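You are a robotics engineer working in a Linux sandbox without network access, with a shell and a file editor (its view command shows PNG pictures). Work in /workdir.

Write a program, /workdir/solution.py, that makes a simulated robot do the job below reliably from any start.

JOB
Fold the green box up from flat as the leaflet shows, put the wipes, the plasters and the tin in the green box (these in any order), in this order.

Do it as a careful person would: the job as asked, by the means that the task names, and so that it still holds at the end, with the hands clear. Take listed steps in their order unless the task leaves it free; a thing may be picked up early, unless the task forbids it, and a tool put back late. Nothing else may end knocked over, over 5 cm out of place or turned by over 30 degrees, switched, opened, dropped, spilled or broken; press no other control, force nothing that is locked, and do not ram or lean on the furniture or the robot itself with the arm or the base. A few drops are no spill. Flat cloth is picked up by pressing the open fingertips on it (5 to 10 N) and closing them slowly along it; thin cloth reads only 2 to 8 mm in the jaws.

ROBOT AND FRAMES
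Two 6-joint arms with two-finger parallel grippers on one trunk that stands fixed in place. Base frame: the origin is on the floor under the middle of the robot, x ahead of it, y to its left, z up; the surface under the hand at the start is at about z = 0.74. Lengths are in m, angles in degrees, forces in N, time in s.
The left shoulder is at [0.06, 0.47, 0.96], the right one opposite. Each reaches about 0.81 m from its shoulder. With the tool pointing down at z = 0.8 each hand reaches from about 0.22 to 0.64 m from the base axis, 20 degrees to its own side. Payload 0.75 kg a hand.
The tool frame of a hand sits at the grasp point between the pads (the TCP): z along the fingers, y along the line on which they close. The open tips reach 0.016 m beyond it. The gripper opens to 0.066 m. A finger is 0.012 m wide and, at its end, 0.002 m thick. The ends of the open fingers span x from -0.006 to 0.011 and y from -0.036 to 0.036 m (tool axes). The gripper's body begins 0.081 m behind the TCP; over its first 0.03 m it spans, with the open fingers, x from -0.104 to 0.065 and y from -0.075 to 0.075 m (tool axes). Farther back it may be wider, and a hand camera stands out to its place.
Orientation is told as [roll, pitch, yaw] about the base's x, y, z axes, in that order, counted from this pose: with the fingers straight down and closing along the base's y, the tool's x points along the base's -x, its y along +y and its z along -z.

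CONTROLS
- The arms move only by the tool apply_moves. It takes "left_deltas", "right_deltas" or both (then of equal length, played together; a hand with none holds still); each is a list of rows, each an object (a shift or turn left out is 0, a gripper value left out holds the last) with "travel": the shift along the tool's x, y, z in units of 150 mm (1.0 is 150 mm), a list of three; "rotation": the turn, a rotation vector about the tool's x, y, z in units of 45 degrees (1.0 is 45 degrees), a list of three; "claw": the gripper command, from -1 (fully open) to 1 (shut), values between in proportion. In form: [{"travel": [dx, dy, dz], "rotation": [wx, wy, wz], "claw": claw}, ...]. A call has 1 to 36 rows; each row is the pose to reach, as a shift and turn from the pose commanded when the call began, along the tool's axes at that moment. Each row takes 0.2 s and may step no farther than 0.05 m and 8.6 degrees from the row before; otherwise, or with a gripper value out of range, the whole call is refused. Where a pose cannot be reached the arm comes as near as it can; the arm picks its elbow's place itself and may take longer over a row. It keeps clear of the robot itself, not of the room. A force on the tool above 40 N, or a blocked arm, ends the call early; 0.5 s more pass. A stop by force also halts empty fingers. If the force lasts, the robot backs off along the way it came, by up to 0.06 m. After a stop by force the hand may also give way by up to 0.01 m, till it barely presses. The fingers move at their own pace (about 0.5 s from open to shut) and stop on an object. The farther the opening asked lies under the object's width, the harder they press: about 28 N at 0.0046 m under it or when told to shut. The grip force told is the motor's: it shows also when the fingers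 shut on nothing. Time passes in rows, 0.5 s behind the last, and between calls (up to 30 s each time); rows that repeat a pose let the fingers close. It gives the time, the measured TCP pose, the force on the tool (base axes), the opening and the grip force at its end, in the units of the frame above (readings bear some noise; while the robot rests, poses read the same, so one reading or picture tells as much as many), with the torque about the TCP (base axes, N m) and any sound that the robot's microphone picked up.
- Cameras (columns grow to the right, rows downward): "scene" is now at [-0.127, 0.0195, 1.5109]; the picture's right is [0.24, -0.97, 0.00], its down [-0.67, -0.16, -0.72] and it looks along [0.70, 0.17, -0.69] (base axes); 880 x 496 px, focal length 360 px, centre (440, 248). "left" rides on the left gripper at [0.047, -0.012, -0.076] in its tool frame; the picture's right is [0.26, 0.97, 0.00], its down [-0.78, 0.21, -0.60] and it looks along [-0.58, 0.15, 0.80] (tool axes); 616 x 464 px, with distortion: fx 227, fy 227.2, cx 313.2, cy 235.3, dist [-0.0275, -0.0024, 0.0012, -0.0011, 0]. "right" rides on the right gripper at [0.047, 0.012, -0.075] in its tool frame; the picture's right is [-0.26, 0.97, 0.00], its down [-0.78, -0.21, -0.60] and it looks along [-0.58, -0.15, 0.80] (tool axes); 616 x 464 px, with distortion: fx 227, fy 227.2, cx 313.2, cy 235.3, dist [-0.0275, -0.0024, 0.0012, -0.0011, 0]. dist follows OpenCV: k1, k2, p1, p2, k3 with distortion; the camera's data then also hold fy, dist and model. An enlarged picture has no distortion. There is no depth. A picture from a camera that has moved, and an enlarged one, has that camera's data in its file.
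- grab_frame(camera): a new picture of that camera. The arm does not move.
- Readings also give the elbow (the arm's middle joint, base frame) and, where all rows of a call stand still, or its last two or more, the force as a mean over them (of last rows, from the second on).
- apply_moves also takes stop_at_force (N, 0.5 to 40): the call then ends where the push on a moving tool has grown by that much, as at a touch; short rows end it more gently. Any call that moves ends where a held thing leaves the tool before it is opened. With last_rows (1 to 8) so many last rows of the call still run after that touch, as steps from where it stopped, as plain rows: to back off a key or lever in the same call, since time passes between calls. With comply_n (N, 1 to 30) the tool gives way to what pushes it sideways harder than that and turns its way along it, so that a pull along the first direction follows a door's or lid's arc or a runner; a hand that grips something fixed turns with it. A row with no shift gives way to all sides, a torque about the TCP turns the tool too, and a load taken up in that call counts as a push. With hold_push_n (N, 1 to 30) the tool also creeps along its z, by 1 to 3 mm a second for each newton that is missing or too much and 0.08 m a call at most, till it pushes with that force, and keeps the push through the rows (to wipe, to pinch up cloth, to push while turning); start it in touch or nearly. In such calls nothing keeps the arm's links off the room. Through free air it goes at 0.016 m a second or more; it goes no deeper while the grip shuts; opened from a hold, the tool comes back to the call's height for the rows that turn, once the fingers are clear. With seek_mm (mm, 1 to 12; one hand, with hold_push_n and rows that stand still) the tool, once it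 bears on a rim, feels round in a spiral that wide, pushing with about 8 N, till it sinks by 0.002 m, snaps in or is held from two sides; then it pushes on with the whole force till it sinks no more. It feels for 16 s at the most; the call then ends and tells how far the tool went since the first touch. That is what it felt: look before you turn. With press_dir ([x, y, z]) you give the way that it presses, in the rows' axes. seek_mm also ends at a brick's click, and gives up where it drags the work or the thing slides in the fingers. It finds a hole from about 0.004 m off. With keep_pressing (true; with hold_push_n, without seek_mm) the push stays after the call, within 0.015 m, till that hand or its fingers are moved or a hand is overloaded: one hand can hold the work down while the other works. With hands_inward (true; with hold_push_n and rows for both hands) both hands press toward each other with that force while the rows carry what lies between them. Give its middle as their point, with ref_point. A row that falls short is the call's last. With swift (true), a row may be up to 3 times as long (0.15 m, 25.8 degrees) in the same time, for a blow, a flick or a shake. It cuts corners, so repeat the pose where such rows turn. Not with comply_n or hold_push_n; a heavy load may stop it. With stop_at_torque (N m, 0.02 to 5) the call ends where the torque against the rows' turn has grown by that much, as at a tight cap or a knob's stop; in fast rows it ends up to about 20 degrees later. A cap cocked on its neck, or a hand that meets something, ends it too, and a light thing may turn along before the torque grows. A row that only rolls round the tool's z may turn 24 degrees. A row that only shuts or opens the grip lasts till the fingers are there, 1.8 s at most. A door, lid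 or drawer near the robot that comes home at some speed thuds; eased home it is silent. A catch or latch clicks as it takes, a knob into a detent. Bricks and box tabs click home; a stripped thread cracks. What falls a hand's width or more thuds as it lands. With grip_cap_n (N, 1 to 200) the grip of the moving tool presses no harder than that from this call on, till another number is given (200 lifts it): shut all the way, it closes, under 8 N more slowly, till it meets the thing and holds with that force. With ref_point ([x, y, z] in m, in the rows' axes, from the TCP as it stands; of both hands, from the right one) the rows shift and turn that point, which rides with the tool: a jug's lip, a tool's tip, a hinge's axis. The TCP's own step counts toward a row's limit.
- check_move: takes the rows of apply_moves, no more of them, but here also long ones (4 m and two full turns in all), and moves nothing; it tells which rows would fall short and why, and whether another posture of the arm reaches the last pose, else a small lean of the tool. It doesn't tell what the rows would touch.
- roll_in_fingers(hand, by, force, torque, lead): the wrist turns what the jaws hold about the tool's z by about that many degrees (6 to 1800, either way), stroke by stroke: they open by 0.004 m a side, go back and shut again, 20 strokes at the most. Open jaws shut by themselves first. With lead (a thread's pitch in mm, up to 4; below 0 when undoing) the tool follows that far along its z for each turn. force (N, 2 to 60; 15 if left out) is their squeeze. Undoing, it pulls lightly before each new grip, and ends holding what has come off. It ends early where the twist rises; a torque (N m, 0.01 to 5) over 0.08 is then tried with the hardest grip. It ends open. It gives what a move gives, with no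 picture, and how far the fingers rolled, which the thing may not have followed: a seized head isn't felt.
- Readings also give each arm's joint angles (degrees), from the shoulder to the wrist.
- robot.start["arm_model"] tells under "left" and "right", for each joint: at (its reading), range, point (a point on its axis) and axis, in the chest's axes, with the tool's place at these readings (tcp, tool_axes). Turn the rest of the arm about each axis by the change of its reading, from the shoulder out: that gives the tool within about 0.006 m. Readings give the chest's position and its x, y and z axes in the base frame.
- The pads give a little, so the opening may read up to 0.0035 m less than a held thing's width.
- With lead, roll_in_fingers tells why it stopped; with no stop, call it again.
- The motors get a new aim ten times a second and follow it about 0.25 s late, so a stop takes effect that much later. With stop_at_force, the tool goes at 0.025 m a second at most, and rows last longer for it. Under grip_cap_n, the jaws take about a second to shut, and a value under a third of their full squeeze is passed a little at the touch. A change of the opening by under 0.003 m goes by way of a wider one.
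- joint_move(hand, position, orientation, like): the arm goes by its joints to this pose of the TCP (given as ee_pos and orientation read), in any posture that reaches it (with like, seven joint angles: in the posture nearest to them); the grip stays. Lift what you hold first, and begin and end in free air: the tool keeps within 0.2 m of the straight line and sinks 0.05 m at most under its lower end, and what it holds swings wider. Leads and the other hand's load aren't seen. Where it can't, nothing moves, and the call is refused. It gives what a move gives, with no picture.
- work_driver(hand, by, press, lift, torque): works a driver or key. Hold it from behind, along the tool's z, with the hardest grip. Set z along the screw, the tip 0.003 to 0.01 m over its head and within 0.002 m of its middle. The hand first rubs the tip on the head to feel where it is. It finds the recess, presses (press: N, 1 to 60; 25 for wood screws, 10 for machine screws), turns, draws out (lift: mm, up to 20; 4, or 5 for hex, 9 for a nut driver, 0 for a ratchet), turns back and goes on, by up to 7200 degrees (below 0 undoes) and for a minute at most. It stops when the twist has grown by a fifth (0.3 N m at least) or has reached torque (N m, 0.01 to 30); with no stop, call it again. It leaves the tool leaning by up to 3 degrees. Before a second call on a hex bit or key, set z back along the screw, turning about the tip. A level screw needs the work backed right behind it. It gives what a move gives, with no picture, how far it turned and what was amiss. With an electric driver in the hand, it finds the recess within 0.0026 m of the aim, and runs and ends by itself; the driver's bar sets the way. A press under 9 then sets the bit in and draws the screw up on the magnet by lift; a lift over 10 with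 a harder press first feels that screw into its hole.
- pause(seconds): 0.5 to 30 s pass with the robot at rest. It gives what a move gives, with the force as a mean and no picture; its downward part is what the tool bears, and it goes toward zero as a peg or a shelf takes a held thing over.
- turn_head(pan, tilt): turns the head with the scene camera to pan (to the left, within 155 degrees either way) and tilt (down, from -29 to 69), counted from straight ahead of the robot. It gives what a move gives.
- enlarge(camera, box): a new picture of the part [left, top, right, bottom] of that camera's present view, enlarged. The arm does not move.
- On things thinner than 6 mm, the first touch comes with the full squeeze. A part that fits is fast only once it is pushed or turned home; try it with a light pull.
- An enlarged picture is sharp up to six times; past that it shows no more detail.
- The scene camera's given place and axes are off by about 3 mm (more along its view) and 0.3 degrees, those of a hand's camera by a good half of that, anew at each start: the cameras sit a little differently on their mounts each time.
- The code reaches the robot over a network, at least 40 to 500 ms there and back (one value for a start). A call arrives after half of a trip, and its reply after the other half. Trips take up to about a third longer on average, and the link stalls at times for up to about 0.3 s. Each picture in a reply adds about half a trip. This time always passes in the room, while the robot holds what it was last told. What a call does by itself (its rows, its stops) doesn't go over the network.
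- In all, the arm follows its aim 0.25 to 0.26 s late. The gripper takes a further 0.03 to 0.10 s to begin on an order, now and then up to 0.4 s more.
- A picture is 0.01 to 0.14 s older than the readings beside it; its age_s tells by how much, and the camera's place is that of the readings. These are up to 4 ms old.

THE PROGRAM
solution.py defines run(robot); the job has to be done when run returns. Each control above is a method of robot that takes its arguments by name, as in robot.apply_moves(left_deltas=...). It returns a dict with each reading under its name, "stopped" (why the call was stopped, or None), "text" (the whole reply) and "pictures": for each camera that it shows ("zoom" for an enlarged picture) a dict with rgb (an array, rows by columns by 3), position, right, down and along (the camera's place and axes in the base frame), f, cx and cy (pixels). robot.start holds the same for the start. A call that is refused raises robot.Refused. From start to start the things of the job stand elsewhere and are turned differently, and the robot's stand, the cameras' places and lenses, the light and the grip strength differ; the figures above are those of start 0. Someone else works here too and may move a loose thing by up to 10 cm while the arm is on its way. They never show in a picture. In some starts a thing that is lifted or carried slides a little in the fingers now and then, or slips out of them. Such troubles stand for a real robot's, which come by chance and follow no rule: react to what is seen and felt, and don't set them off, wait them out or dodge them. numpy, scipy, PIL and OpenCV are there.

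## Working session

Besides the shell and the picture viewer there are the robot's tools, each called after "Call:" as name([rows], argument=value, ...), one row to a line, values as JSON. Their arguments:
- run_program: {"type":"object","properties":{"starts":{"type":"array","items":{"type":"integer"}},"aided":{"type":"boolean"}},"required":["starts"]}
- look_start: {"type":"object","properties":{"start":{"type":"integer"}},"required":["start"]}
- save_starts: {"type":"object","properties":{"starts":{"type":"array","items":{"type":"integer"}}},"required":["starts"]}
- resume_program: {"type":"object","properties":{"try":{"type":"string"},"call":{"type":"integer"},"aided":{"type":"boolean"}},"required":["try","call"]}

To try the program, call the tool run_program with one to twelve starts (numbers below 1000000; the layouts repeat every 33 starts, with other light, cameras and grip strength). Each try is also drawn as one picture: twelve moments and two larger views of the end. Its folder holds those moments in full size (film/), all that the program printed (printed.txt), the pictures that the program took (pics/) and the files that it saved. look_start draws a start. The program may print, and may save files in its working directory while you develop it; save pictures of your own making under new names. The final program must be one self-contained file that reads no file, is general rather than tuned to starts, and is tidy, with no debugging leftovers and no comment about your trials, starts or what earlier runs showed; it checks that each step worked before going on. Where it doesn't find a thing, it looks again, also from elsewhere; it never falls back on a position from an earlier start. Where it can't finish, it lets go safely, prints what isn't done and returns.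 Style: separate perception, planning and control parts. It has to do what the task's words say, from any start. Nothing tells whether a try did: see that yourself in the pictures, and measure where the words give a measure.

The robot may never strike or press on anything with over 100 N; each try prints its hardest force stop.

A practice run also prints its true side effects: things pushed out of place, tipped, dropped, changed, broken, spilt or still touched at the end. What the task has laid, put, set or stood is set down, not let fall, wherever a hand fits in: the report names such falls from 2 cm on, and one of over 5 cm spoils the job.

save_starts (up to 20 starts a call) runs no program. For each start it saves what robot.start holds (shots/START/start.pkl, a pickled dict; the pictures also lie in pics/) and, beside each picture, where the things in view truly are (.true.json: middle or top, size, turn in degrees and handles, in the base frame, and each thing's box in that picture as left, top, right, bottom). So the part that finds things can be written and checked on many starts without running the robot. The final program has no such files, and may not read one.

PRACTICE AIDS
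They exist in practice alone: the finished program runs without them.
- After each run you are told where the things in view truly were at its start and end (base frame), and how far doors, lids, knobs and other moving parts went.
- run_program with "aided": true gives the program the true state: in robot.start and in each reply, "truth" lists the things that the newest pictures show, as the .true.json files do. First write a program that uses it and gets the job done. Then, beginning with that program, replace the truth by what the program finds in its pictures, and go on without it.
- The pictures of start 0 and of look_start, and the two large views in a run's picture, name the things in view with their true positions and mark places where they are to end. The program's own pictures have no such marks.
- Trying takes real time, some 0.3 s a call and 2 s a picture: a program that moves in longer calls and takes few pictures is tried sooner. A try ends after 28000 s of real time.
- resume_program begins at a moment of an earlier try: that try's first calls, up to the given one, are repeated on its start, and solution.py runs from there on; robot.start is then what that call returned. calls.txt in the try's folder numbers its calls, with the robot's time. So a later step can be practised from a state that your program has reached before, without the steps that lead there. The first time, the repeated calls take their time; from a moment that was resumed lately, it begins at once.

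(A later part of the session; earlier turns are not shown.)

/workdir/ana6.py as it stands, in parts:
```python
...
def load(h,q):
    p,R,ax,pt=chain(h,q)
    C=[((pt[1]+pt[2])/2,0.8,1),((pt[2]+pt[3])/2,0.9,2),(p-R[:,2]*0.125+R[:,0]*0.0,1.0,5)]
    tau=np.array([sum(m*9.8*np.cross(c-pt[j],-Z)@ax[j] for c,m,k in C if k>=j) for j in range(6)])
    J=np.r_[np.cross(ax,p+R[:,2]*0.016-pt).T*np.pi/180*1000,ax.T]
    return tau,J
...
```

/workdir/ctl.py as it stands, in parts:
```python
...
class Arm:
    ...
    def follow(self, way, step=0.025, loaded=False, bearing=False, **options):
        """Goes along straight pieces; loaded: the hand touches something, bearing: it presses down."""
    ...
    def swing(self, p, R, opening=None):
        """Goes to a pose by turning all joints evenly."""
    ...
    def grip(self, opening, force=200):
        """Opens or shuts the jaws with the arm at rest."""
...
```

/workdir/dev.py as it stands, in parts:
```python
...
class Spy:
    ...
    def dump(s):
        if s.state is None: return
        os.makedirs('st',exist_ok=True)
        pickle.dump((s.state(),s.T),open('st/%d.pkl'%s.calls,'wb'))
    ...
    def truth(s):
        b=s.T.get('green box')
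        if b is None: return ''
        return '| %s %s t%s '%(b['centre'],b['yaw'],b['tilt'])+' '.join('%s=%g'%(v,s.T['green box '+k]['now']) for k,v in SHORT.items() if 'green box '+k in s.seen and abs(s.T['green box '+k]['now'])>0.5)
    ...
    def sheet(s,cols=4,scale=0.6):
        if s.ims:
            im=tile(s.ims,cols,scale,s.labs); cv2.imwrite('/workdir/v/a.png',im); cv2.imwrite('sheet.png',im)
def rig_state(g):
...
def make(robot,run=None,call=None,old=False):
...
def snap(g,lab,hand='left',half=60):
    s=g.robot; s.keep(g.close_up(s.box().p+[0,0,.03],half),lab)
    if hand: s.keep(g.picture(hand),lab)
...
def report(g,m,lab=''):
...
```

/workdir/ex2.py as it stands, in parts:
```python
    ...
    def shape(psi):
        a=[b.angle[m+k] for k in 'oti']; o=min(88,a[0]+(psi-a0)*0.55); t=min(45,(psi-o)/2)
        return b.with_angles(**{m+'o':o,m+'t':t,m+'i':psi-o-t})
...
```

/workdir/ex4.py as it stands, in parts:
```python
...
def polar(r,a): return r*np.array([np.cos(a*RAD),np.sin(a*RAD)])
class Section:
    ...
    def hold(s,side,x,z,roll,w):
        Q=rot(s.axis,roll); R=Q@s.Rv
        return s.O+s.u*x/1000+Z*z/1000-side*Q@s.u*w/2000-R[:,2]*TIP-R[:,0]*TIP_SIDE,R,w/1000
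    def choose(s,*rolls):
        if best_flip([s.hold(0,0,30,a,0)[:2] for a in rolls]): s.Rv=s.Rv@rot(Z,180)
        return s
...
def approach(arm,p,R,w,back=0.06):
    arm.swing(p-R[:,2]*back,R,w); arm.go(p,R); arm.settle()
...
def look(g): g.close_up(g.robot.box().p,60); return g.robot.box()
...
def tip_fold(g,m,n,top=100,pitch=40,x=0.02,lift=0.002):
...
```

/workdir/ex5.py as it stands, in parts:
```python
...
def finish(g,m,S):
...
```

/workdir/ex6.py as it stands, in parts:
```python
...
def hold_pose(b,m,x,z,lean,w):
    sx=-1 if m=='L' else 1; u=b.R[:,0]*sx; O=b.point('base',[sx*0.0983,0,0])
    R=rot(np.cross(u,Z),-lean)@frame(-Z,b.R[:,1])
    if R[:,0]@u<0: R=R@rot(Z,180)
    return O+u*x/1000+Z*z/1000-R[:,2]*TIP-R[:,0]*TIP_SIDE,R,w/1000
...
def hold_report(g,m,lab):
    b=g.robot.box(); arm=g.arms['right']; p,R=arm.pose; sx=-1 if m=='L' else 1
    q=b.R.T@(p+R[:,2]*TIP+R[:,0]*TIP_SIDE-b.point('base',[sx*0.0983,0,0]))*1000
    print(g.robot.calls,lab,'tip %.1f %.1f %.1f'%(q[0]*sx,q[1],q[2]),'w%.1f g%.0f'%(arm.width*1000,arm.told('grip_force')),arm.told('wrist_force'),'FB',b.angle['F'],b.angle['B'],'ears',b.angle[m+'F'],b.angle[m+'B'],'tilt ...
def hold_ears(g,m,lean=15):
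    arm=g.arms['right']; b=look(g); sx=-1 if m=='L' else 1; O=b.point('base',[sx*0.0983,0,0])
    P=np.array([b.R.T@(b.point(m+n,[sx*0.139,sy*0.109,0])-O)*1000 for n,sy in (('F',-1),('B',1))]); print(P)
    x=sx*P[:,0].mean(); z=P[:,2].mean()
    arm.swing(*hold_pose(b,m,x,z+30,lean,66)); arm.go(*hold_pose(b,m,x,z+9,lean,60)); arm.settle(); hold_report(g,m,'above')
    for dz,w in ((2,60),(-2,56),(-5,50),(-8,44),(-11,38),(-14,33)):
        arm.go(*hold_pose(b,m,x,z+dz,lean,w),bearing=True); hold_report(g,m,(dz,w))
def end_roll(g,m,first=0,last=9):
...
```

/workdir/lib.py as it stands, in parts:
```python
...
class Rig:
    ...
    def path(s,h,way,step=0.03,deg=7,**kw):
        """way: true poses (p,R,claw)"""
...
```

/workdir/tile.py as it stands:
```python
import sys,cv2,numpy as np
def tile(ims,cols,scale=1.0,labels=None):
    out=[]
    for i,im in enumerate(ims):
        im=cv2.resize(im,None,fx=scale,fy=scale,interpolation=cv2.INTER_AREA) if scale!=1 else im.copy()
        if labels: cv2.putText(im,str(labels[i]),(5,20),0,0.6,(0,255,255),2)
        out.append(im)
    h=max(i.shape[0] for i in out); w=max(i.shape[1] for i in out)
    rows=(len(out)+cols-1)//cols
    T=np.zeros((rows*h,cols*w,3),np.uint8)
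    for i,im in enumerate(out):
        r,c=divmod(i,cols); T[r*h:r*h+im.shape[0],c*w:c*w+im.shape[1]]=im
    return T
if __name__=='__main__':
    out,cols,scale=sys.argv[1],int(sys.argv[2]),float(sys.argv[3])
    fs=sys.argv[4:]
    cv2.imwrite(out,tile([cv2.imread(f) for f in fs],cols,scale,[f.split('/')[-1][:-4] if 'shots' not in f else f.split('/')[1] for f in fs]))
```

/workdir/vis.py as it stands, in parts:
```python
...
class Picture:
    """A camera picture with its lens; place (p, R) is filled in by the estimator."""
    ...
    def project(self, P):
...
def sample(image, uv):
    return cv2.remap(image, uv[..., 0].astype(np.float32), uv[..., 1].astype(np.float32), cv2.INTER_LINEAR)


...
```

```bash
cd /workdir && cat >> ex6.py <<'E'
def tuck6(g,m,other,lean=42,r=29,cap=8,hold=True):
    arm=g.arms['left']; b=g.robot.box(); a0=sum(b.angle[m+k] for k in 'oti'); S=Section(b,m).choose(a0-90,0,lean)
    def tip(psi):
        o=min(88,b.angle[m+'o']+(psi-a0)*0.55); t=min(48,(psi-o)*0.55)
        return polar(58,o)+polar(6.9,o+t)+polar(r,psi)
    def run(lab,way,**kw): arm.follow(way,loaded=True,**kw); report(g,m,lab)
    approach(arm,*S.hold(0,*tip(a0),a0-90,30)); arm.grip(0,cap); report(g,m,'grasp')
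    run('up',[S.hold(0,*tip(a),min(a-90,0),0) for a in np.linspace(a0,90,10)[1:]]+[S.hold(0,-1,92,0,0)])
    if hold: hold_ears(g,other,18); snap(g,'held',None)
    run('up',[S.hold(0,*tip(a),min(a-90,lean),0) for a in np.linspace(125,150,6)[1:]])
    x,z=tip(150); arm.opening=0.004
    run('cock',S.seg(1,(x+1,z+1,lean,7.5),(-35,69,lean,24)))
    run('closed',S.seg(1,(-35,69,lean,24),(-35,69,min(15,lean),40),(-35,69,-27,40),(-35,69,-27,3)))
    run('open',S.seg(-1,(-38,69,-27,3),(-38,69,0,3),(-38,69,0,60)))
    finish(g,m,S)
E
cat > solution.py <<'E'
import os,sys
sys.path.insert(0,"/workdir")
from ex6 import *
def run(robot):
    spy,g=make(robot,'042_start9',303); arm=g.arms['left']
    try:
        b=look(g); r=g.arms['right']; r.swing(*hold_pose(b,'R',200,220,18,66))
        tip_fold(g,'L','B'); snap(g,'tipped'); up(arm,0.05)
        b=look(g); r.swing(*hold_pose(b,'R',20,110,18,66)); hold_ears(g,'R',18); print(spy.truth()); snap(g,'held',None)
        end_roll(g,'L',4); snap(g,'end'); hold_report(g,'R','end')
    except (Interrupted,AssertionError) as e: print('INT',str(e)[:100]); report(g,'L'); snap(g,'int')
    finally: spy.dump(); spy.sheet(2,1)
E
```

```text
(no output)
```

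Call:
resume_program(try="042_start9", call=303, aided=true)

```text
start 9: the program crashed; ended at 513 s after 17 calls; force stops 0; side effects: none; picture: runs/046_start9/film.png
truly, at the start (base frame, m): green box middle [0.352, 0.179, 0.741], turned -60.0 degrees; wipes middle [0.447, -0.154, 0.762], turned -46.0 degrees; green box inside top [0.356, 0.181, 0.743], turned -60.0 degrees; plasters middle [0.501, -0.095, 0.759], turned -42.0 degrees; tin middle [0.555, -0.036, 0.761], turned -42.0 degrees; green box front wall middle [0.273, 0.134, 0.741], turned to 0.0 degrees (shut 90.0, open 0.0); green box right front ear middle [0.335, 0.028, 0.741], turned to 0.0 degrees (shut 90.0, open 0.0); green box left outer wall middle [0.289, 0.289, 0.741], turned to 0.0 degrees (shut 90.0, open 0.0); green box left front ear middle [0.214, 0.24, 0.741], turned to 0.0 degrees (shut 90.0, open 0.0); green box right inner wall middle [0.447, 0.012, 0.741], turned to 0.0 degrees (shut 90.0, open 0.0); green box back wall middle [0.431, 0.224, 0.741], turned to 0.0 degrees (shut 90.0, open 0.0); small bamboo board middle [0.504, -0.091, 0.743], turned -42.0 degrees; green box left wall top middle [0.273, 0.317, 0.741], turned to 0.0 degrees (shut 90.0, open 0.0); green box right wall top middle [0.431, 0.04, 0.741], turned to 0.0 degrees (shut 90.0, open 0.0); green box right outer wall middle [0.415, 0.068, 0.741], turned to 0.0 degrees (shut 90.0, open 0.0); green box left back ear middle [0.369, 0.329, 0.741], turned to 0.0 degrees (shut 90.0, open 0.0)
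truly, at the end (base frame, m): green box middle [0.386, 0.19, 0.741], turned -116.0 degrees; wipes middle [0.447, -0.154, 0.762], turned -46.0 degrees; green box inside top [0.39, 0.188, 0.743], turned -116.0 degrees; plasters middle [0.501, -0.095, 0.759], turned -42.0 degrees; tin middle [0.555, -0.036, 0.761], turned -42.0 degrees; green box back wall middle [0.446, 0.16, 0.77], turned to 80.7 degrees (shut 90.0, open 0.0); green box right back ear middle [0.377, 0.081, 0.773], turned to 76.0 degrees (shut 90.0, open 0.0); green box right inner wall middle [0.312, 0.04, 0.804], turned to 1.1 degrees (shut 90.0, open 0.0); green box right wall top middle [0.322, 0.06, 0.782], turned to 1.1 degrees (shut 90.0, open 0.0); green box right outer wall middle [0.333, 0.082, 0.761], turned to 41.6 degrees (shut 90.0, open 0.0); green box right front ear middle [0.304, 0.117, 0.774], turned to 74.8 degrees (shut 90.0, open 0.0); green box left back ear middle [0.467, 0.263, 0.773], turned to 74.9 degrees (shut 90.0, open 0.0); green box front wall middle [0.326, 0.22, 0.77], turned to 77.6 degrees (shut 90.0, open 0.0); green box left front ear middle [0.394, 0.299, 0.774], turned to 77.0 degrees (shut 90.0, open 0.0); green box left outer wall middle [0.44, 0.298, 0.76], turned to 39.2 degrees (shut 90.0, open 0.0); green box left wall top middle [0.451, 0.32, 0.78], turned to 1.3 degrees (shut 90.0, open 0.0)
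truly, parts that move: green box front wall turns from 90 (shut) to 0 (open) degrees: 0 at the start, 0 to 81.7 on the way, 77.6 at the end; green box right front ear turns from 90 (shut) to 0 (open) degrees: 0 at the start, 0 to 77.1 on the way, 74.8 at the end; green box left outer wall turns from 90 (shut) to 0 (open) degrees: 0 at the start, 0 to 92.2 on the way, 39.2 at the end; green box left front ear turns from 90 (shut) to 0 (open) degrees: 0 at the start, 0 to 99.6 on the way, 77 at the end; green box right inner wall turns from 90 (shut) to 0 (open) degrees: 0 at the start, 0 to 1.2 on the way, 1.1 at the end; green box back wall turns from 90 (shut) to 0 (open) degrees: 0 at the start, 0 to 81 on the way, 80.7 at the end; green box left wall top turns from 90 (shut) to 0 (open) degrees: 0 at the start, -0.1 to 4.9 on the way, 1.3 at the end; green box right wall top turns from 90 (shut) to 0 (open) degrees: 0 at the start, 0 to 1.1 on the way, 1.1 at the end
314 tipfold 92.2/77.7/79.9|1.8/31/8 | [0.386, 0.19, 0.741] -116.0 t0 F=77.6 B=80.7 LF=77 RF=74.8 LB=74.9 RB=76 Lo=39.2 Lt=1.3 Ro=41.6 Rt=1.1 Ri=1.1
Traceback (most recent call last):
  File "solution.py", line 9, in run
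    b=look(g); r.swing(*hold_pose(b,'R',20,110,18,66)); hold_ears(g,'R',18); print(spy.truth()); snap(g,'held',None)
               ~~~~~~~^^^^^^^^^^^^^^^^^^^^^^^^^^^^^^^^
  File "/workdir/ctl.py", line 111, in swing
    self.play([(q, opening) for q in qs[1:]], False, False, {})
    ~~~~~~~~~^^^^^^^^^^^^^^^^^^^^^^^^^^^^^^^^^^^^^^^^^^^^^^^^^^
  File "/workdir/ctl.py", line 133, in play
    done += self.send(aims[done:done + 36], options, loaded)
            ~~~~~~~~~^^^^^^^^^^^^^^^^^^^^^^^^^^^^^^^^^^^^^^^
  File "/workdir/ctl.py", line 157, in send
    self.take_over()
    ~~~~~~~~~~~~~~^^
  File "/workdir/ctl.py", line 82, in take_over
    self.rig.call("joint_move", hand=self.hand, position=position, orientation=orientation,
    ~~~~~~~~~~~~~^^^^^^^^^^^^^^^^^^^^^^^^^^^^^^^^^^^^^^^^^^^^^^^^^^^^^^^^^^^^^^^^^^^^^^^^^^
  File "/workdir/ctl.py", line 178, in call
    reply = getattr(self.robot, name)(**arguments)
  File "/workdir/dev.py", line 21, in call
    s.dump(); o=f(**kw); s.calls+=1; s.note(o)
                ~^^^^^^
Refused: it found no way there; nothing moved
```

```bash
cd /workdir && tail -8 runs/046_start9/calls.txt; cat > solution.py <<'E'
import os,sys
sys.path.insert(0,"/workdir")
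from ex6 import *
def run(robot):
    spy,g=make(robot,'046_start9',318); arm=g.arms['left']
    try:
        b=look(g); r=g.arms['right']; S=Section(b,'L').choose(-28,0,42); arm.swing(*S.hold(0,100,170,-10,66))
        r.swing(*hold_pose(b,'R',20,110,18,66)); hold_ears(g,'R',18); print(spy.truth()); snap(g,'held',None)
        end_roll(g,'L',4); snap(g,'end'); hold_report(g,'R','end')
    except (Interrupted,AssertionError) as e: print('INT',str(e)[:100]); report(g,'L'); snap(g,'int')
    finally: spy.dump(); spy.sheet(2,1)
E
grep -n '!!' runs/046_start9/printed.txt; ls runs/046_start9/st
```

```text
312 505.5 s apply_moves
313 507.1 s apply_moves
314 508.8 s apply_moves
315 509.0 s enlarge
316 509.4 s grab_frame
317 510.9 s apply_moves
318 511.2 s enlarge
319 512.7 s apply_moves
304.pkl
305.pkl
306.pkl
307.pkl
308.pkl
309.pkl
310.pkl
311.pkl
312.pkl
313.pkl
314.pkl
315.pkl
316.pkl
317.pkl
318.pkl
319.pkl
```

Call:
resume_program(try="046_start9", call=318, aided=true)

```text
start 9: the program ran to its end; ended at 560 s after 34 calls; force stops 0; side effects: gift right front ear is still touched; gift right back ear is still touched; gift left inner is still touched; picture: runs/047_start9/film.png
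truly, at the start (base frame, m): green box middle [0.352, 0.179, 0.741], turned -60.0 degrees; wipes middle [0.447, -0.154, 0.762], turned -46.0 degrees; green box inside top [0.356, 0.181, 0.743], turned -60.0 degrees; plasters middle [0.501, -0.095, 0.759], turned -42.0 degrees; tin middle [0.555, -0.036, 0.761], turned -42.0 degrees; green box front wall middle [0.273, 0.134, 0.741], turned to 0.0 degrees (shut 90.0, open 0.0); green box right front ear middle [0.335, 0.028, 0.741], turned to 0.0 degrees (shut 90.0, open 0.0); green box left outer wall middle [0.289, 0.289, 0.741], turned to 0.0 degrees (shut 90.0, open 0.0); green box left front ear middle [0.214, 0.24, 0.741], turned to 0.0 degrees (shut 90.0, open 0.0); green box right inner wall middle [0.447, 0.012, 0.741], turned to 0.0 degrees (shut 90.0, open 0.0); green box back wall middle [0.431, 0.224, 0.741], turned to 0.0 degrees (shut 90.0, open 0.0); small bamboo board middle [0.504, -0.091, 0.743], turned -42.0 degrees; green box left wall top middle [0.273, 0.317, 0.741], turned to 0.0 degrees (shut 90.0, open 0.0); green box right wall top middle [0.431, 0.04, 0.741], turned to 0.0 degrees (shut 90.0, open 0.0); green box right outer wall middle [0.415, 0.068, 0.741], turned to 0.0 degrees (shut 90.0, open 0.0); green box left back ear middle [0.369, 0.329, 0.741], turned to 0.0 degrees (shut 90.0, open 0.0)
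truly, at the end (base frame, m): green box middle [0.388, 0.19, 0.741], turned -117.0 degrees; wipes middle [0.447, -0.154, 0.762], turned -46.0 degrees; green box inside top [0.392, 0.189, 0.743], turned -117.0 degrees; plasters middle [0.501, -0.095, 0.759], turned -42.0 degrees; tin middle [0.555, -0.036, 0.761], turned -42.0 degrees; green box left wall top middle [0.432, 0.276, 0.799], turned to 92.8 degrees (shut 90.0, open 0.0); green box left inner wall middle [0.423, 0.259, 0.775], turned to 55.8 degrees (shut 90.0, open 0.0); green box left outer wall middle [0.433, 0.279, 0.771], turned to 88.5 degrees (shut 90.0, open 0.0); green box left front ear middle [0.399, 0.292, 0.771], turned to 89.4 degrees (shut 90.0, open 0.0); green box right back ear middle [0.375, 0.088, 0.769], turned to 84.8 degrees (shut 90.0, open 0.0); green box right outer wall middle [0.333, 0.082, 0.758], turned to 35.2 degrees (shut 90.0, open 0.0); green box right front ear middle [0.31, 0.118, 0.771], turned to 79.9 degrees (shut 90.0, open 0.0); green box right wall top middle [0.321, 0.058, 0.777], turned to 1.0 degrees (shut 90.0, open 0.0); green box right inner wall middle [0.309, 0.035, 0.796], turned to 1.1 degrees (shut 90.0, open 0.0); green box back wall middle [0.443, 0.162, 0.771], turned to 89.6 degrees (shut 90.0, open 0.0); green box front wall middle [0.331, 0.219, 0.771], turned to 85.9 degrees (shut 90.0, open 0.0)
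truly, parts that move: green box front wall turns from 90 (shut) to 0 (open) degrees: 0 at the start, 0 to 85.9 on the way, 85.9 at the end; green box right front ear turns from 90 (shut) to 0 (open) degrees: 0 at the start, 0 to 81.3 on the way, 79.9 at the end; green box left outer wall turns from 90 (shut) to 0 (open) degrees: 0 at the start, 0 to 92.2 on the way, 88.5 at the end; green box left front ear turns from 90 (shut) to 0 (open) degrees: 0 at the start, 0 to 99.6 on the way, 89.4 at the end; green box right inner wall turns from 90 (shut) to 0 (open) degrees: 0 at the start, 0 to 1.2 on the way, 1.1 at the end; green box back wall turns from 90 (shut) to 0 (open) degrees: 0 at the start, 0 to 89.9 on the way, 89.6 at the end; green box left wall top turns from 90 (shut) to 0 (open) degrees: 0 at the start, -0.1 to 98.1 on the way, 92.8 at the end; green box right wall top turns from 90 (shut) to 0 (open) degrees: 0 at the start, 0 to 1.1 on the way, 1 at the end
4.8, 0.3] FB 77.6 80.7 ears 74.8 76.0 tilt 0
328 (2, 60) tip 7.0 0.6 59.5 w59.0 g0 [-1.1, -1.3, 9.4] FB 77.8 81.2 ears 75.8 77.4 tilt 0
329 (-2, 56) tip 7.6 0.6 58.3 w55.1 g0 [-1.4, -2.4, 8.6] FB 78.9 82.6 ears 75.0 76.9 tilt 0
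330 (-5, 50) tip 7.5 0.7 57.1 w49.6 g0 [-3.5, -4.5, 9.0] FB 80.3 83.9 ears 75.6 77.6 tilt 0
331 (-8, 44) tip 5.3 0.6 55.5 w43.5 g0 [-0.8, -2.2, 10.1] FB 82.0 85.9 ears 78.7 81.4 tilt 0
332 (-11, 38) tip 5.1 0.8 54.1 w38.1 g0 [-1.9, -3.7, 11.6] FB 83.9 88.0 ears 79.2 82.2 tilt 0
333 (-14, 33) tip 3.9 1.0 52.0 w32.2 g0 [-0.2, -0.4, 11.4] FB 85.8 89.4 ears 80.5 84.5 tilt 0
| [0.386, 0.19, 0.741] -116.0 t0 F=85.8 B=89.4 LF=79.3 RF=80.5 RB=84.5 Lo=34.8 Lt=1.2 Li=1.2 Ro=34.8 Rt=1 Ri=1.1
flap 83.47700827586144 60.1318715312853
339 p1  A(-2,85 r21 h3.2) B(63,74 r-18 h55.9) e 4.0 -0.9 w65.6 g0 Fz -1.2 oti 83.8 16.9 15.9 ear 88.7 FB 85.9 89.8 [0.386, 0.19] -116.0 T0
340 p2  A(-30,69 r26 h1.0) B(29,41 r-38 h-13.0) e 7.4 0.7 w65.6 g0 Fz 3.0 oti 90.4 48.7 27.5 ear 90.1 FB 85.9 89.8 [0.386, 0.19] -116.0 T0
341 over  A(-35,66 r30 h0.8) B(5,45 r-13 h-15.7) e 2.4 -1.7 w45.6 g0 Fz 2.4 oti 90.4 54.7 28.3 ear 90.0 FB 85.9 89.8 [0.386, 0.19] -116.0 T0
342 down  A(-37,60 r30 h0.7) B(5,40 r-10 h-21.6) e 2.3 0.1 w45.8 g0 Fz 3.6 oti 90.4 64.4 28.3 ear 90.0 FB 85.9 89.8 [0.386, 0.19] -116.0 T0
343 down  A(-37,50 r31 h1.1) B(3,36 r-2 h-25.1) e 0.2 1.3 w42.0 g0 Fz 1.2 oti 90.4 79.7 28.4 ear 90.0 FB 85.9 89.8 [0.386, 0.19] -116.0 T0
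344 down  A(-34,41 r34 h0.8) B(3,32 r7 h-26.4) e -0.7 1.1 w38.3 g0 Fz 1.0 oti 87.8 95.3 28.1 ear 89.3 FB 85.9 89.8 [0.386, 0.19] -116.0 T0
345 down  A(-22,35 r28 h0.7) B(3,31 r17 h-21.7) e -0.5 2.5 w25.0 g4 Fz -1.0 oti 89.0 98.1 48.2 ear 89.4 FB 85.9 89.9 [0.386, 0.189] -116.0 T0
  !! 346 [('stopped in row 2 (left hand)', 'the held thing left the tool; the commanded pose is now the measured one')]
347 down  A(-19,32 r28 h1.6) B(2,31 r20 h-17.9) e -1.5 3.1 w20.9 g1 Fz 1.8 oti 88.9 97.6 59.0 ear 89.4 FB 85.9 89.6 [0.387, 0.19] -117.0 T0
348 mid  A(-15,32 r27 h0.0) B(2,31 r22 h-16.3) e -2.0 7.5 w17.3 g31 Fz 8.3 oti 89.0 96.5 64.6 ear 89.4 FB 85.9 89.6 [0.388, 0.19] -117.0 T0
349 shut  A(-15,31 r28 h0.1) B(2,31 r22 h-16.3) e -2.1 7.4 w17.4 g30 Fz 9.3 oti 89.0 96.5 64.6 ear 89.4 FB 85.9 89.6 [0.388, 0.19] -117.0 T0
350 open  A(-23,32 r32 h0.6) B(7,31 r16 h-24.9) e -3.4 7.5 w30.1 g1 Fz 1.1 oti 88.5 92.8 55.9 ear 89.4 FB 85.9 89.6 [0.388, 0.19] -117.0 T0
352 end tip 4.1 0.8 52.2 w32.9 g0 [0.7, -0.6, 1.1] FB 85.9 89.6 ears 79.9 84.8 tilt 0
```

```bash
cd /workdir
cat > solution.py <<'E'
import os,sys
sys.path.insert(0,"/workdir")
from ex6 import *
def run(robot):
    spy,g=make(robot,'047_start9',344); arm=g.arms['left']; m='L'
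    def run(lab,way,**kw): arm.follow(way,**{'loaded':True,**kw}); report(g,m,lab)
    try:
        b=look(g); S=Section(b,'L').choose(-28,0,42); S.O[2]=TABLE_Z+CARD/2
        key=lambda x,z,roll:(x,z,roll,(2.5-x)/np.cos(roll*RAD))
        keys=[key(-33,40,-14),key(-35,28,-6),key(-34,18,0),key(-27,14,0),key(-20,15,0),key(-14,17,0),key(-9,19,0)]
        for k in range(len(keys)-1): run('down',S.seg(-1,*keys[k:k+2]),grip_cap_n=30)
        arm.grip(0,30); report(g,m,'shut')
        arm.grip(0.03); report(g,m,'open'); snap(g,'end')
    except (Interrupted,AssertionError) as e: print('INT',str(e)[:100]); report(g,'L'); snap(g,'int')
    finally: spy.dump(); spy.sheet(2,1)
E
```

```text
(no output)
```

Call:
resume_program(try="047_start9", call=344, aided=true)

```text
start 9: the program ran to its end; ended at 567 s after 14 calls; force stops 0; side effects: gift right front ear is still touched; gift right back ear is still touched; picture: runs/048_start9/film.png
truly, at the start (base frame, m): green box middle [0.352, 0.179, 0.741], turned -60.0 degrees; wipes middle [0.447, -0.154, 0.762], turned -46.0 degrees; green box inside top [0.356, 0.181, 0.743], turned -60.0 degrees; plasters middle [0.501, -0.095, 0.759], turned -42.0 degrees; tin middle [0.555, -0.036, 0.761], turned -42.0 degrees; green box front wall middle [0.273, 0.134, 0.741], turned to 0.0 degrees (shut 90.0, open 0.0); green box right front ear middle [0.335, 0.028, 0.741], turned to 0.0 degrees (shut 90.0, open 0.0); green box left outer wall middle [0.289, 0.289, 0.741], turned to 0.0 degrees (shut 90.0, open 0.0); green box left front ear middle [0.214, 0.24, 0.741], turned to 0.0 degrees (shut 90.0, open 0.0); green box right inner wall middle [0.447, 0.012, 0.741], turned to 0.0 degrees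 (shut 90.0, open 0.0); green box back wall middle [0.431, 0.224, 0.741], turned to 0.0 degrees (shut 90.0, open 0.0); small bamboo board middle [0.504, -0.091, 0.743], turned -42.0 degrees; green box left wall top middle [0.273, 0.317, 0.741], turned to 0.0 degrees (shut 90.0, open 0.0); green box right wall top middle [0.431, 0.04, 0.741], turned to 0.0 degrees (shut 90.0, open 0.0); green box right outer wall middle [0.415, 0.068, 0.741], turned to 0.0 degrees (shut 90.0, open 0.0); green box left back ear middle [0.369, 0.329, 0.741], turned to 0.0 degrees (shut 90.0, open 0.0)
truly, at the end (base frame, m): green box middle [0.387, 0.19, 0.741], turned -117.0 degrees; wipes middle [0.447, -0.154, 0.762], turned -46.0 degrees; green box inside top [0.39, 0.188, 0.743], turned -117.0 degrees; tin middle [0.555, -0.036, 0.761], turned -42.0 degrees; green box left inner wall middle [0.428, 0.272, 0.772], turned to 98.2 degrees (shut 90.0, open 0.0); green box left outer wall middle [0.431, 0.278, 0.771], turned to 89.6 degrees (shut 90.0, open 0.0); green box left wall top middle [0.429, 0.275, 0.8], turned to 81.0 degrees (shut 90.0, open 0.0); green box left back ear middle [0.46, 0.26, 0.77], turned to 89.5 degrees (shut 90.0, open 0.0); green box left front ear middle [0.397, 0.292, 0.771], turned to 89.5 degrees (shut 90.0, open 0.0); green box right back ear middle [0.374, 0.088, 0.77], turned to 84.9 degrees (shut 90.0, open 0.0); green box right outer wall middle [0.332, 0.081, 0.758], turned to 35.4 degrees (shut 90.0, open 0.0); green box right front ear middle [0.309, 0.118, 0.771], turned to 80.3 degrees (shut 90.0, open 0.0); green box right wall top middle [0.32, 0.057, 0.777], turned to 1.0 degrees (shut 90.0, open 0.0); green box right inner wall middle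 [0.309, 0.035, 0.796], turned to 1.1 degrees (shut 90.0, open 0.0); green box back wall middle [0.442, 0.162, 0.771], turned to 88.9 degrees (shut 90.0, open 0.0); green box front wall middle [0.33, 0.219, 0.771], turned to 85.6 degrees (shut 90.0, open 0.0)
truly, parts that move: green box front wall turns from 90 (shut) to 0 (open) degrees: 0 at the start, 0 to 85.9 on the way, 85.6 at the end; green box right front ear turns from 90 (shut) to 0 (open) degrees: 0 at the start, 0 to 82.5 on the way, 80.3 at the end; green box left outer wall turns from 90 (shut) to 0 (open) degrees: 0 at the start, 0 to 90.4 on the way, 89.6 at the end; green box left front ear turns from 90 (shut) to 0 (open) degrees: 0 at the start, 0 to 90.1 on the way, 89.5 at the end; green box right inner wall turns from 90 (shut) to 0 (open) degrees: 0 at the start, 0 to 1.1 on the way, 1.1 at the end; green box back wall turns from 90 (shut) to 0 (open) degrees: 0 at the start, 0 to 89.9 on the way, 88.9 at the end; green box left wall top turns from 90 (shut) to 0 (open) degrees: 0 at the start, 0 to 98.4 on the way, 81 at the end; green box right wall top turns from 90 (shut) to 0 (open) degrees: 0 at the start, 0 to 1.1 on the way, 1 at the end
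347 down  A(-32,29 r39 h0.8) B(2,26 r18 h-27.1) e 1.3 1.3 w34.9 g1 Fz 3.7 oti 88.5 98.4 40.5 ear 89.5 FB 85.9 89.8 [0.386, 0.19] -116.0 T0
348 down  A(-33,17 r48 h0.8) B(2,17 r29 h-28.5) e 0.4 -0.8 w35.2 g1 Fz 1.4 oti 88.7 98.1 49.9 ear 89.4 FB 85.9 89.8 [0.386, 0.19] -116.0 T0
349 down  A(-25,14 r47 h0.5) B(4,14 r35 h-26.7) e -0.0 0.1 w29.8 g1 Fz 2.4 oti 89.0 98.1 59.1 ear 89.4 FB 85.9 89.9 [0.386, 0.188] -117.0 T0
350 down  A(-22,15 r46 h0.8) B(2,15 r38 h-21.2) e -2.1 -0.5 w23.3 g6 Fz -1.6 oti 89.0 93.8 68.2 ear 89.4 FB 85.9 89.9 [0.386, 0.189] -117.0 T0
  !! 351 [('stopped in row 2 (left hand)', 'the held thing left the tool; the commanded pose is now the measured one')]
352 down  A(-13,22 r39 h1.3) B(3,22 r36 h-14.8) e -0.2 4.7 w16.3 g0 Fz -1.8 oti 89.2 74.1 97.7 ear 89.5 FB 85.9 89.4 [0.386, 0.189] -116.0 T0
  !! 353 [('stopped in row 2 (left hand)', 'the held thing left the tool; the commanded pose is now the measured one')]
354 down  A(-9,23 r36 h1.8) B(3,23 r36 h-9.9) e 0.6 3.8 w11.7 g0 Fz -1.3 oti 89.6 80.3 98.9 ear 89.5 FB 85.9 88.9 [0.387, 0.19] -116.0 T0
  !! 355 [('heard', 'click, click')]
355 shut  A(-7,23 r36 h0.8) B(1,23 r36 h-7.5) e 0.7 4.1 w8.3 g31 Fz 0.2 oti 89.7 81.0 99.4 ear 89.5 FB 85.9 88.9 [0.387, 0.19] -117.0 T0
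356 open  A(-18,23 r36 h10.7) B(12,23 r36 h-19.5) e 1.0 4.3 w30.2 g0 Fz -1.8 oti 89.6 81.0 98.2 ear 89.5 FB 85.9 88.9 [0.387, 0.19] -117.0 T0
```

```bash
cd /workdir
cat rect.py summ.py; python3 - <<'E'
import json,glob
for s in (0,6):
    for f in sorted(glob.glob(f'/workdir/shots/{s}/pics/*scene*.true.json')):
        d=json.load(open(f)); d=d if isinstance(d,list) else d.get('things',d)
        print(s,[(t['name'],t.get('centre'),t.get('size'),t.get('yaw')) for t in d if 'green box ' not in t['name']])
E
```

```text
import json,cv2,numpy as np
im=cv2.imread('runs/003_start6/pics/009_zoom.png'); c=json.load(open('runs/003_start6/pics/009_zoom.json'))
s=4.0
X,Y=np.meshgrid(np.arange(-235,235,1/s),np.arange(135,-135,-1/s))
a=np.radians(-92.3); cx,cy=0.510,0.050
P=np.stack([cx+(np.cos(a)*X-np.sin(a)*Y)/1000,cy+(np.sin(a)*X+np.cos(a)*Y)/1000,0*X+0.7428],-1)-c['position']
z=P@c['along']; u=c['cx']+c['f']*(P@c['right'])/z-0.5; v=c['cy']+c['f']*(P@c['down'])/z-0.5
o=cv2.remap(im,u.astype('f4'),v.astype('f4'),cv2.INTER_CUBIC)
o=np.clip(o.astype(float)*1.5,0,255).astype('u1')
for x in range(-220,221,20):
    for y in range(-120,121,20):
        cv2.circle(o,(int((x+235)*s),int((135-y)*s)),2,(0,0,255) if x%100 or y%100 else (255,0,0),-1)
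cv2.imwrite('v/a.png',o)
import json,pickle,glob
for i in range(33):
    T={}
    for c in ['scene','left','right']:
        for t in json.load(open(f'shots/{i}/pics/000_{c}.true.json'))['things']: T[t['name']]=t
    s=pickle.load(open(f'shots/{i}/start.pkl','rb'))
    print(i, 'L',s['left_ee_pos'],'R',s['right_ee_pos'],s['head pan, tilt'])
    for n,t in T.items():
        if 'wall' in n or 'ear' in n: continue
        print('    ',n,t.get('centre',t.get('top')),t.get('size'),t.get('yaw'))
0 [('green box', [0.318, 0.36, 0.741], [0.196, 0.123, 0.003], -45.0), ('wipes', [0.413, 0.022, 0.762], [0.086, 0.046, 0.03], -51.0), ('plasters', [0.471, 0.076, 0.759], [0.07, 0.042, 0.024], -48.0), ('tin', [0.53, 0.13, 0.761], [0.05, 0.05, 0.028], -47.0), ('small bamboo board', [0.475, 0.079, 0.743], [0.11, 0.25, 0.007], -47.0)]
6 [('green box', [0.51, 0.05, 0.741], [0.196, 0.123, 0.003], -92.0), ('wipes', [0.353, -0.259, 0.762], [0.086, 0.046, 0.03], -96.0), ('plasters', [0.433, -0.262, 0.759], [0.07, 0.042, 0.024], -93.0), ('tin', [0.513, -0.266, 0.761], [0.05, 0.05, 0.028], -92.0)]
```

```bash
cd /workdir && cat > top.py <<'E'
import sys,json,pickle
from vis import *
from tile import tile
def truth(i):
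    T={}
    for c in ['scene','left','right']:
        for t in json.load(open(f'/workdir/shots/{i}/pics/000_{c}.true.json'))['things']: T[t['name']]=t
    return T
def start(i): return pickle.load(open(f'/workdir/shots/{i}/start.pkl','rb'))
def top(i,s=0.004):
    pic=Picture(start(i)['pictures']['scene'],'scene')
    yy,xx=np.meshgrid(np.arange(0.85,-0.55,-s),np.arange(1.05,0.1,-s))
    im=sample(np.ascontiguousarray(pic.rgb[...,::-1]),pic.project(np.stack([xx,yy,0*xx+0.74],-1)))
    px=lambda x,y:(int((0.85-y)/s),int((1.05-x)/s))
    for r in (0.6,0.69): cv2.circle(im,px(0.06,-0.47),int(r/s),(0,0,255),1)
    cv2.circle(im,px(0.06,0.47),int(0.6/s),(255,0,0),1)
    cv2.line(im,px(0.25,1),px(0.25,-1),(0,255,255),1)
    return im,px
if __name__=='__main__':
    ids=[int(a) for a in sys.argv[1:]]
    cv2.imwrite('v/a.png',tile([top(i)[0] for i in ids],5,1,[str(i) for i in ids]))
E
python3 top.py $(seq 0 19); python3 - <<'E'
import sys; sys.path.insert(0,'/workdir')
from top import *
for i in range(33):
    T=truth(i); s=start(i); b=T['green box']
    print(i,b['centre'][:2],b['yaw'],'|',*[(T[n]['centre'][:2],T[n]['yaw']) if n in T else None for n in('wipes','tin')],'|',s['head pan, tilt'],np.round(s['left_ee_pos'],2),np.round(s['right_ee_pos'],2))
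E
```

```text
0 [0.318, 0.36] -45.0 | ([0.413, 0.022], -51.0) ([0.53, 0.13], -47.0) | [13.7, 43.7] [0.34 0.41 1.08] [0.29 0.04 0.99]
1 [0.261, 0.209] -53.0 | ([0.376, -0.088], -48.0) ([0.489, 0.026], -45.0) | [4.5, 48.5] [0.42 0.34 1.05] [ 0.35 -0.04  0.99]
2 [0.281, 0.187] -63.0 | ([0.522, -0.015], 139.0) ([0.426, -0.143], 143.0) | [5.6, 55.3] [0.4  0.27 1.05] [ 0.27 -0.09  1.06]
3 [0.263, 0.208] -67.0 | ([0.457, -0.091], -46.0) ([0.565, 0.027], -42.0) | [10.9, 52.3] [0.34 0.25 1.11] [ 0.35 -0.05  0.99]
4 [0.316, 0.185] -75.0 | ([0.42, -0.117], -45.0) ([0.527, 0.003], -42.0) | [14.9, 63.8] [0.3  0.18 1.07] [ 0.35 -0.06  0.99]
5 [0.307, 0.175] -82.0 | ([0.439, -0.076], -51.0) ([0.557, 0.032], -48.0) | [-8.8, 61.2] [0.4  0.28 1.01] [ 0.35 -0.06  0.99]
6 [0.51, 0.05] -92.0 | ([0.353, -0.259], -96.0) ([0.513, -0.266], -92.0) | [-3.0, 50.2] [0.34 0.09 0.99] [ 0.3  -0.19  1.09]
7 [0.375, 0.041] -65.0 | ([0.259, -0.303], -85.0) ([0.418, -0.28], -82.0) | [4.0, 51.5] [0.35 0.02 0.99] [ 0.34 -0.32  1.12]
8 [0.286, 0.255] -63.0 | ([0.436, -0.078], -53.0) ([0.558, 0.025], -50.0) | [21.0, 48.5] [0.36 0.29 1.07] [ 0.35 -0.06  1.03]
9 [0.352, 0.179] -60.0 | ([0.447, -0.154], -46.0) ([0.555, -0.036], -42.0) | [-3.1, 47.3] [0.3  0.18 1.07] [ 0.34 -0.11  1.05]
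10 [0.378, -0.051] -125.0 | ([0.214, -0.338], -89.0) ([0.374, -0.325], -85.0) | [-6.5, 65.4] [ 0.29 -0.02  0.99] [ 0.3  -0.37  1.07]
11 [0.269, 0.182] -65.0 | ([0.431, -0.063], -61.0) ([0.566, 0.022], -58.0) | [24.2, 50.4] [0.3  0.19 1.12] [ 0.29 -0.04  1.05]
12 [0.311, 0.237] -68.0 | ([0.48, -0.043], -46.0) ([0.588, 0.075], -42.0) | [23.9, 56.5] [0.39 0.33 1.04] [ 0.28 -0.05  1.05]
13 [0.319, 0.101] -13.0 | ([0.473, -0.18], -43.0) ([0.574, -0.056], -39.0) | [10.7, 53.0] [0.33 0.11 1.04] [ 0.33 -0.13  0.99]
14 [0.303, 0.196] -57.0 | ([0.599, -0.086], 126.0) ([0.475, -0.188], 130.0) | [-16.5, 59.0] [0.36 0.21 1.05] [ 0.27 -0.11  1.08]
15 [0.458, 0.102] -83.0 | ([0.41, -0.241], -96.0) ([0.57, -0.248], -92.0) | [-5.3, 49.3] [0.35 0.06 0.99] [ 0.43 -0.31  1.02]
16 [0.296, 0.216] -21.0 | ([0.427, -0.072], -44.0) ([0.532, 0.05], -41.0) | [16.0, 58.7] [0.32 0.27 1.07] [ 0.35 -0.06  0.99]
17 [0.274, 0.273] -59.0 | ([0.437, -0.004], -48.0) ([0.55, 0.109], -45.0) | [12.1, 48.0] [0.33 0.39 1.09] [ 0.29 -0.02  1.06]
18 [0.299, 0.182] -81.0 | ([0.43, -0.078], -51.0) ([0.548, 0.03], -47.0) | [2.5, 59.7] [0.3  0.18 1.11] [ 0.28 -0.07  1.05]
19 [0.329, 0.167] -80.0 | ([0.453, -0.155], -56.0) ([0.58, -0.059], -53.0) | [-12.9, 60.4] [0.26 0.13 1.09] [ 0.33 -0.14  0.99]
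20 [0.281, 0.18] -8.0 | ([0.438, -0.088], -49.0) ([0.551, 0.025], -45.0) | [1.4, 60.7] [0.3 0.2 1.1] [ 0.28 -0.05  1.06]
21 [0.34, 0.219] -77.0 | ([0.464, -0.096], -52.0) ([0.584, 0.009], -49.0) | [7.9, 54.0] [0.3  0.19 1.11] [ 0.35 -0.05  0.99]
22 [0.297, 0.245] -31.0 | ([0.471, -0.099], -47.0) ([0.582, 0.016], -44.0) | [23.9, 54.3] [0.37 0.25 1.05] [ 0.35 -0.02  0.99]
23 [0.321, 0.165] -71.0 | ([0.454, -0.176], -47.0) ([0.565, -0.06], -44.0) | [-1.1, 51.9] [0.32 0.14 1.05] [ 0.33 -0.13  1.06]
24 [0.303, 0.175] -72.0 | ([0.453, -0.158], -54.0) ([0.577, -0.057], -51.0) | [-5.7, 51.2] [0.35 0.22 1.02] [ 0.32 -0.14  0.99]
25 [0.339, 0.281] -53.0 | ([0.507, -0.059], -50.0) ([0.622, 0.051], -46.0) | [10.2, 60.4] [0.38 0.34 1.12] [ 0.35 -0.03  0.99]
26 [0.272, 0.066] -33.0 | ([0.451, -0.155], -53.0) ([0.573, -0.051], -50.0) | [-7.2, 57.4] [0.33 0.13 0.99] [ 0.3  -0.18  1.09]
27 [0.313, 0.228] -29.0 | ([0.42, -0.064], -52.0) ([0.54, 0.042], -48.0) | [-8.9, 48.6] [0.34 0.24 1.04] [ 0.29 -0.03  1.07]
28 [0.309, 0.104] -64.0 | ([0.456, -0.154], -47.0) ([0.565, -0.037], -43.0) | [-16.6, 48.6] [0.32 0.14 1.03] [ 0.31 -0.17  1.07]
29 [0.346, 0.206] -21.0 | ([0.563, 0.017], 129.0) ([0.445, -0.092], 133.0) | [1.9, 48.1] [0.3  0.18 1.11] [ 0.28 -0.07  1.06]
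30 [0.297, 0.153] -39.0 | ([0.464, -0.169], -46.0) ([0.572, -0.05], -42.0) | [20.2, 59.0] [0.32 0.16 1.07] [ 0.33 -0.11  1.05]
31 [0.274, 0.317] -59.0 | ([0.407, 0.023], -44.0) ([0.511, 0.144], -41.0) | [3.4, 60.1] [0.33 0.4  1.09] [ 0.4  -0.47  1.04]
32 [0.267, 0.181] -26.0 | ([0.451, -0.091], -46.0) ([0.56, 0.027], -43.0) | [25.8, 65.8] [0.44 0.37 1.03] [ 0.34 -0.07  0.99]
```

View /workdir/v/a.png

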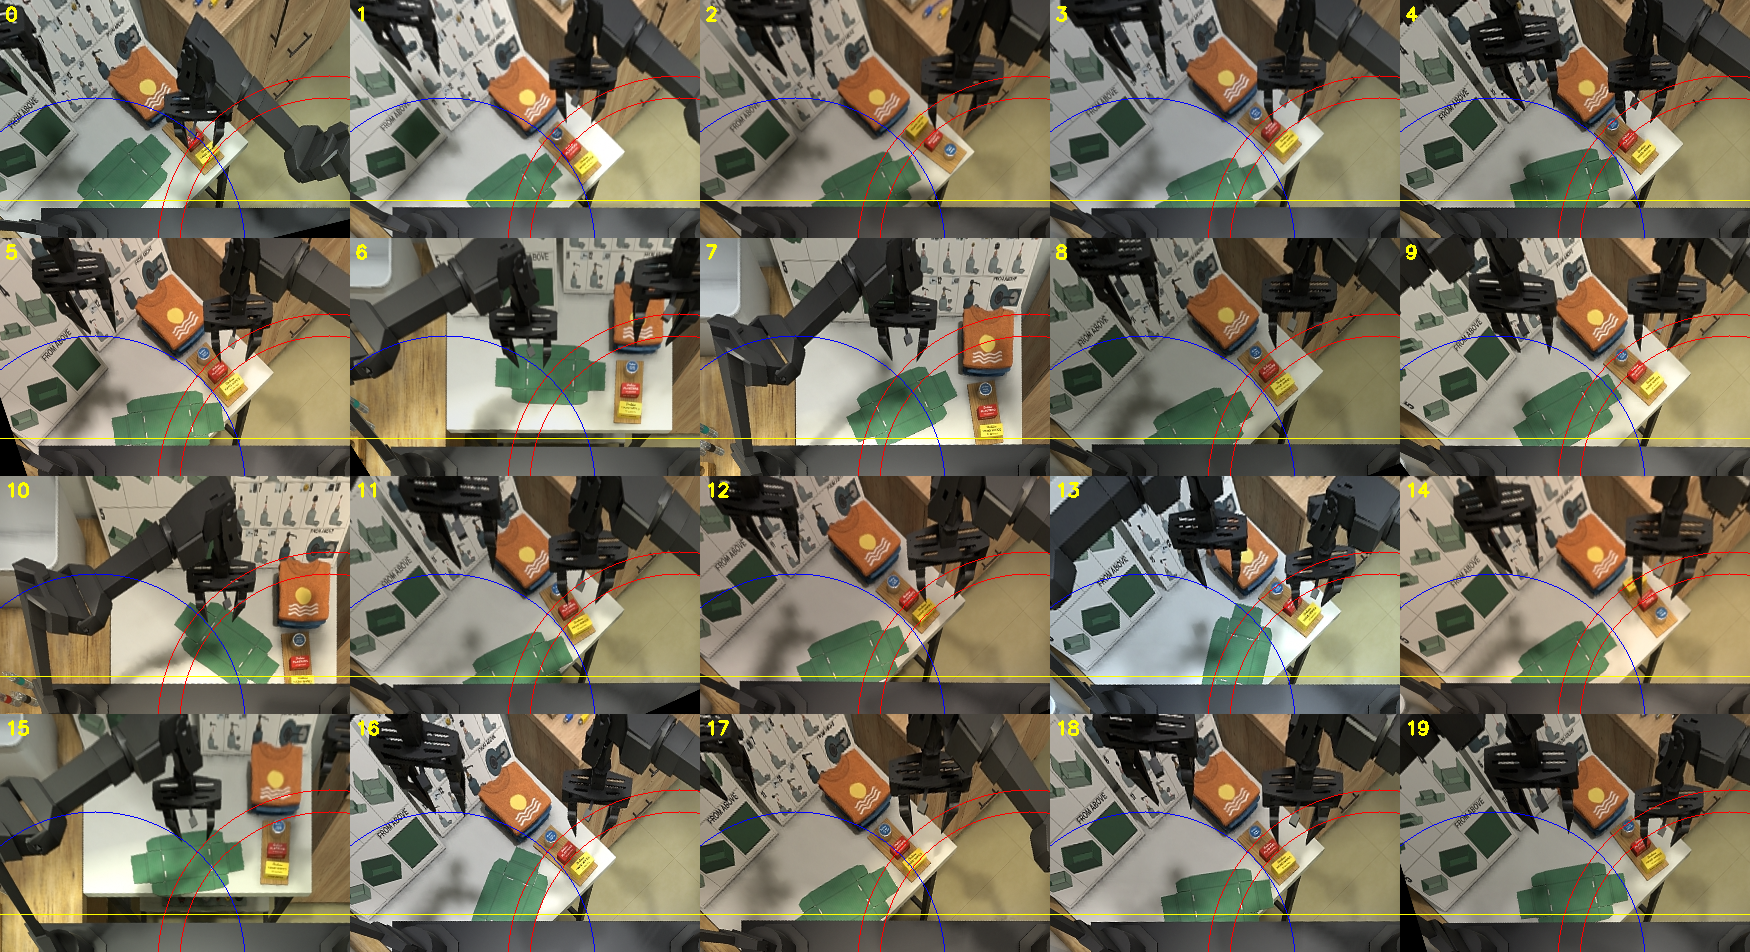

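```bash
cd /workdir && ls runs/046_start9/pics runs/047_start9/pics runs/048_start9/pics runs/042_start9/pics | tr '\n' ' '; python3 - <<'E'
import cv2,glob
from tile import tile
fs=sorted(glob.glob('runs/046_start9/pics/*.png'))[-3:-1]+sorted(glob.glob('runs/048_start9/pics/*.png'))[-2:]+[f for f in sorted(glob.glob('runs/042_start9/pics/*right.png'))][-3:-1]
print(fs)
ims=[cv2.imread(f) for f in fs]; ims=[im[16:480,132:748] if im.shape[1]>700 else im for im in ims]
cv2.imwrite('v/a.png',tile(ims,3,1,[f[-14:] for f in fs]))
E
```

```text
runs/042_start9/pics: 345_scene.json 345_scene.png 346_zoom.json 346_zoom.png 349_right.json 349_right.png 351_right.json 351_right.png 353_right.json 353_right.png 355_right.json 355_right.png 356_zoom.json 356_zoom.png 368_zoom.json 368_zoom.png 369_right.json 369_right.png  runs/046_start9/pics: 358_zoom.json 358_zoom.png 359_scene.json 359_scene.png 360_zoom.json 360_zoom.png 371_zoom.json 371_zoom.png 372_left.json 372_left.png 374_zoom.json 374_zoom.png  runs/047_start9/pics: 376_zoom.json 376_zoom.png 377_scene.json 377_scene.png 378_zoom.json 378_zoom.png 381_zoom.json 381_zoom.png 392_zoom.json 392_zoom.png 393_zoom.json 393_zoom.png 394_zoom.json 394_zoom.png 410_zoom.json 410_zoom.png 411_left.json 411_left.png  runs/048_start9/pics: 406_scene.json 406_scene.png 407_zoom.json 407_zoom.png 418_zoom.json 418_zoom.png 419_left.json 419_left.png ['runs/046_start9/pics/371_zoom.png', 'runs/046_start9/pics/372_left.png', 'runs/048_start9/pics/418_zoom.png', 'runs/048_start9/pics/419_left.png', 'runs/042_start9/pics/353_right.png', 'runs/042_start9/pics/355_right.png']
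```

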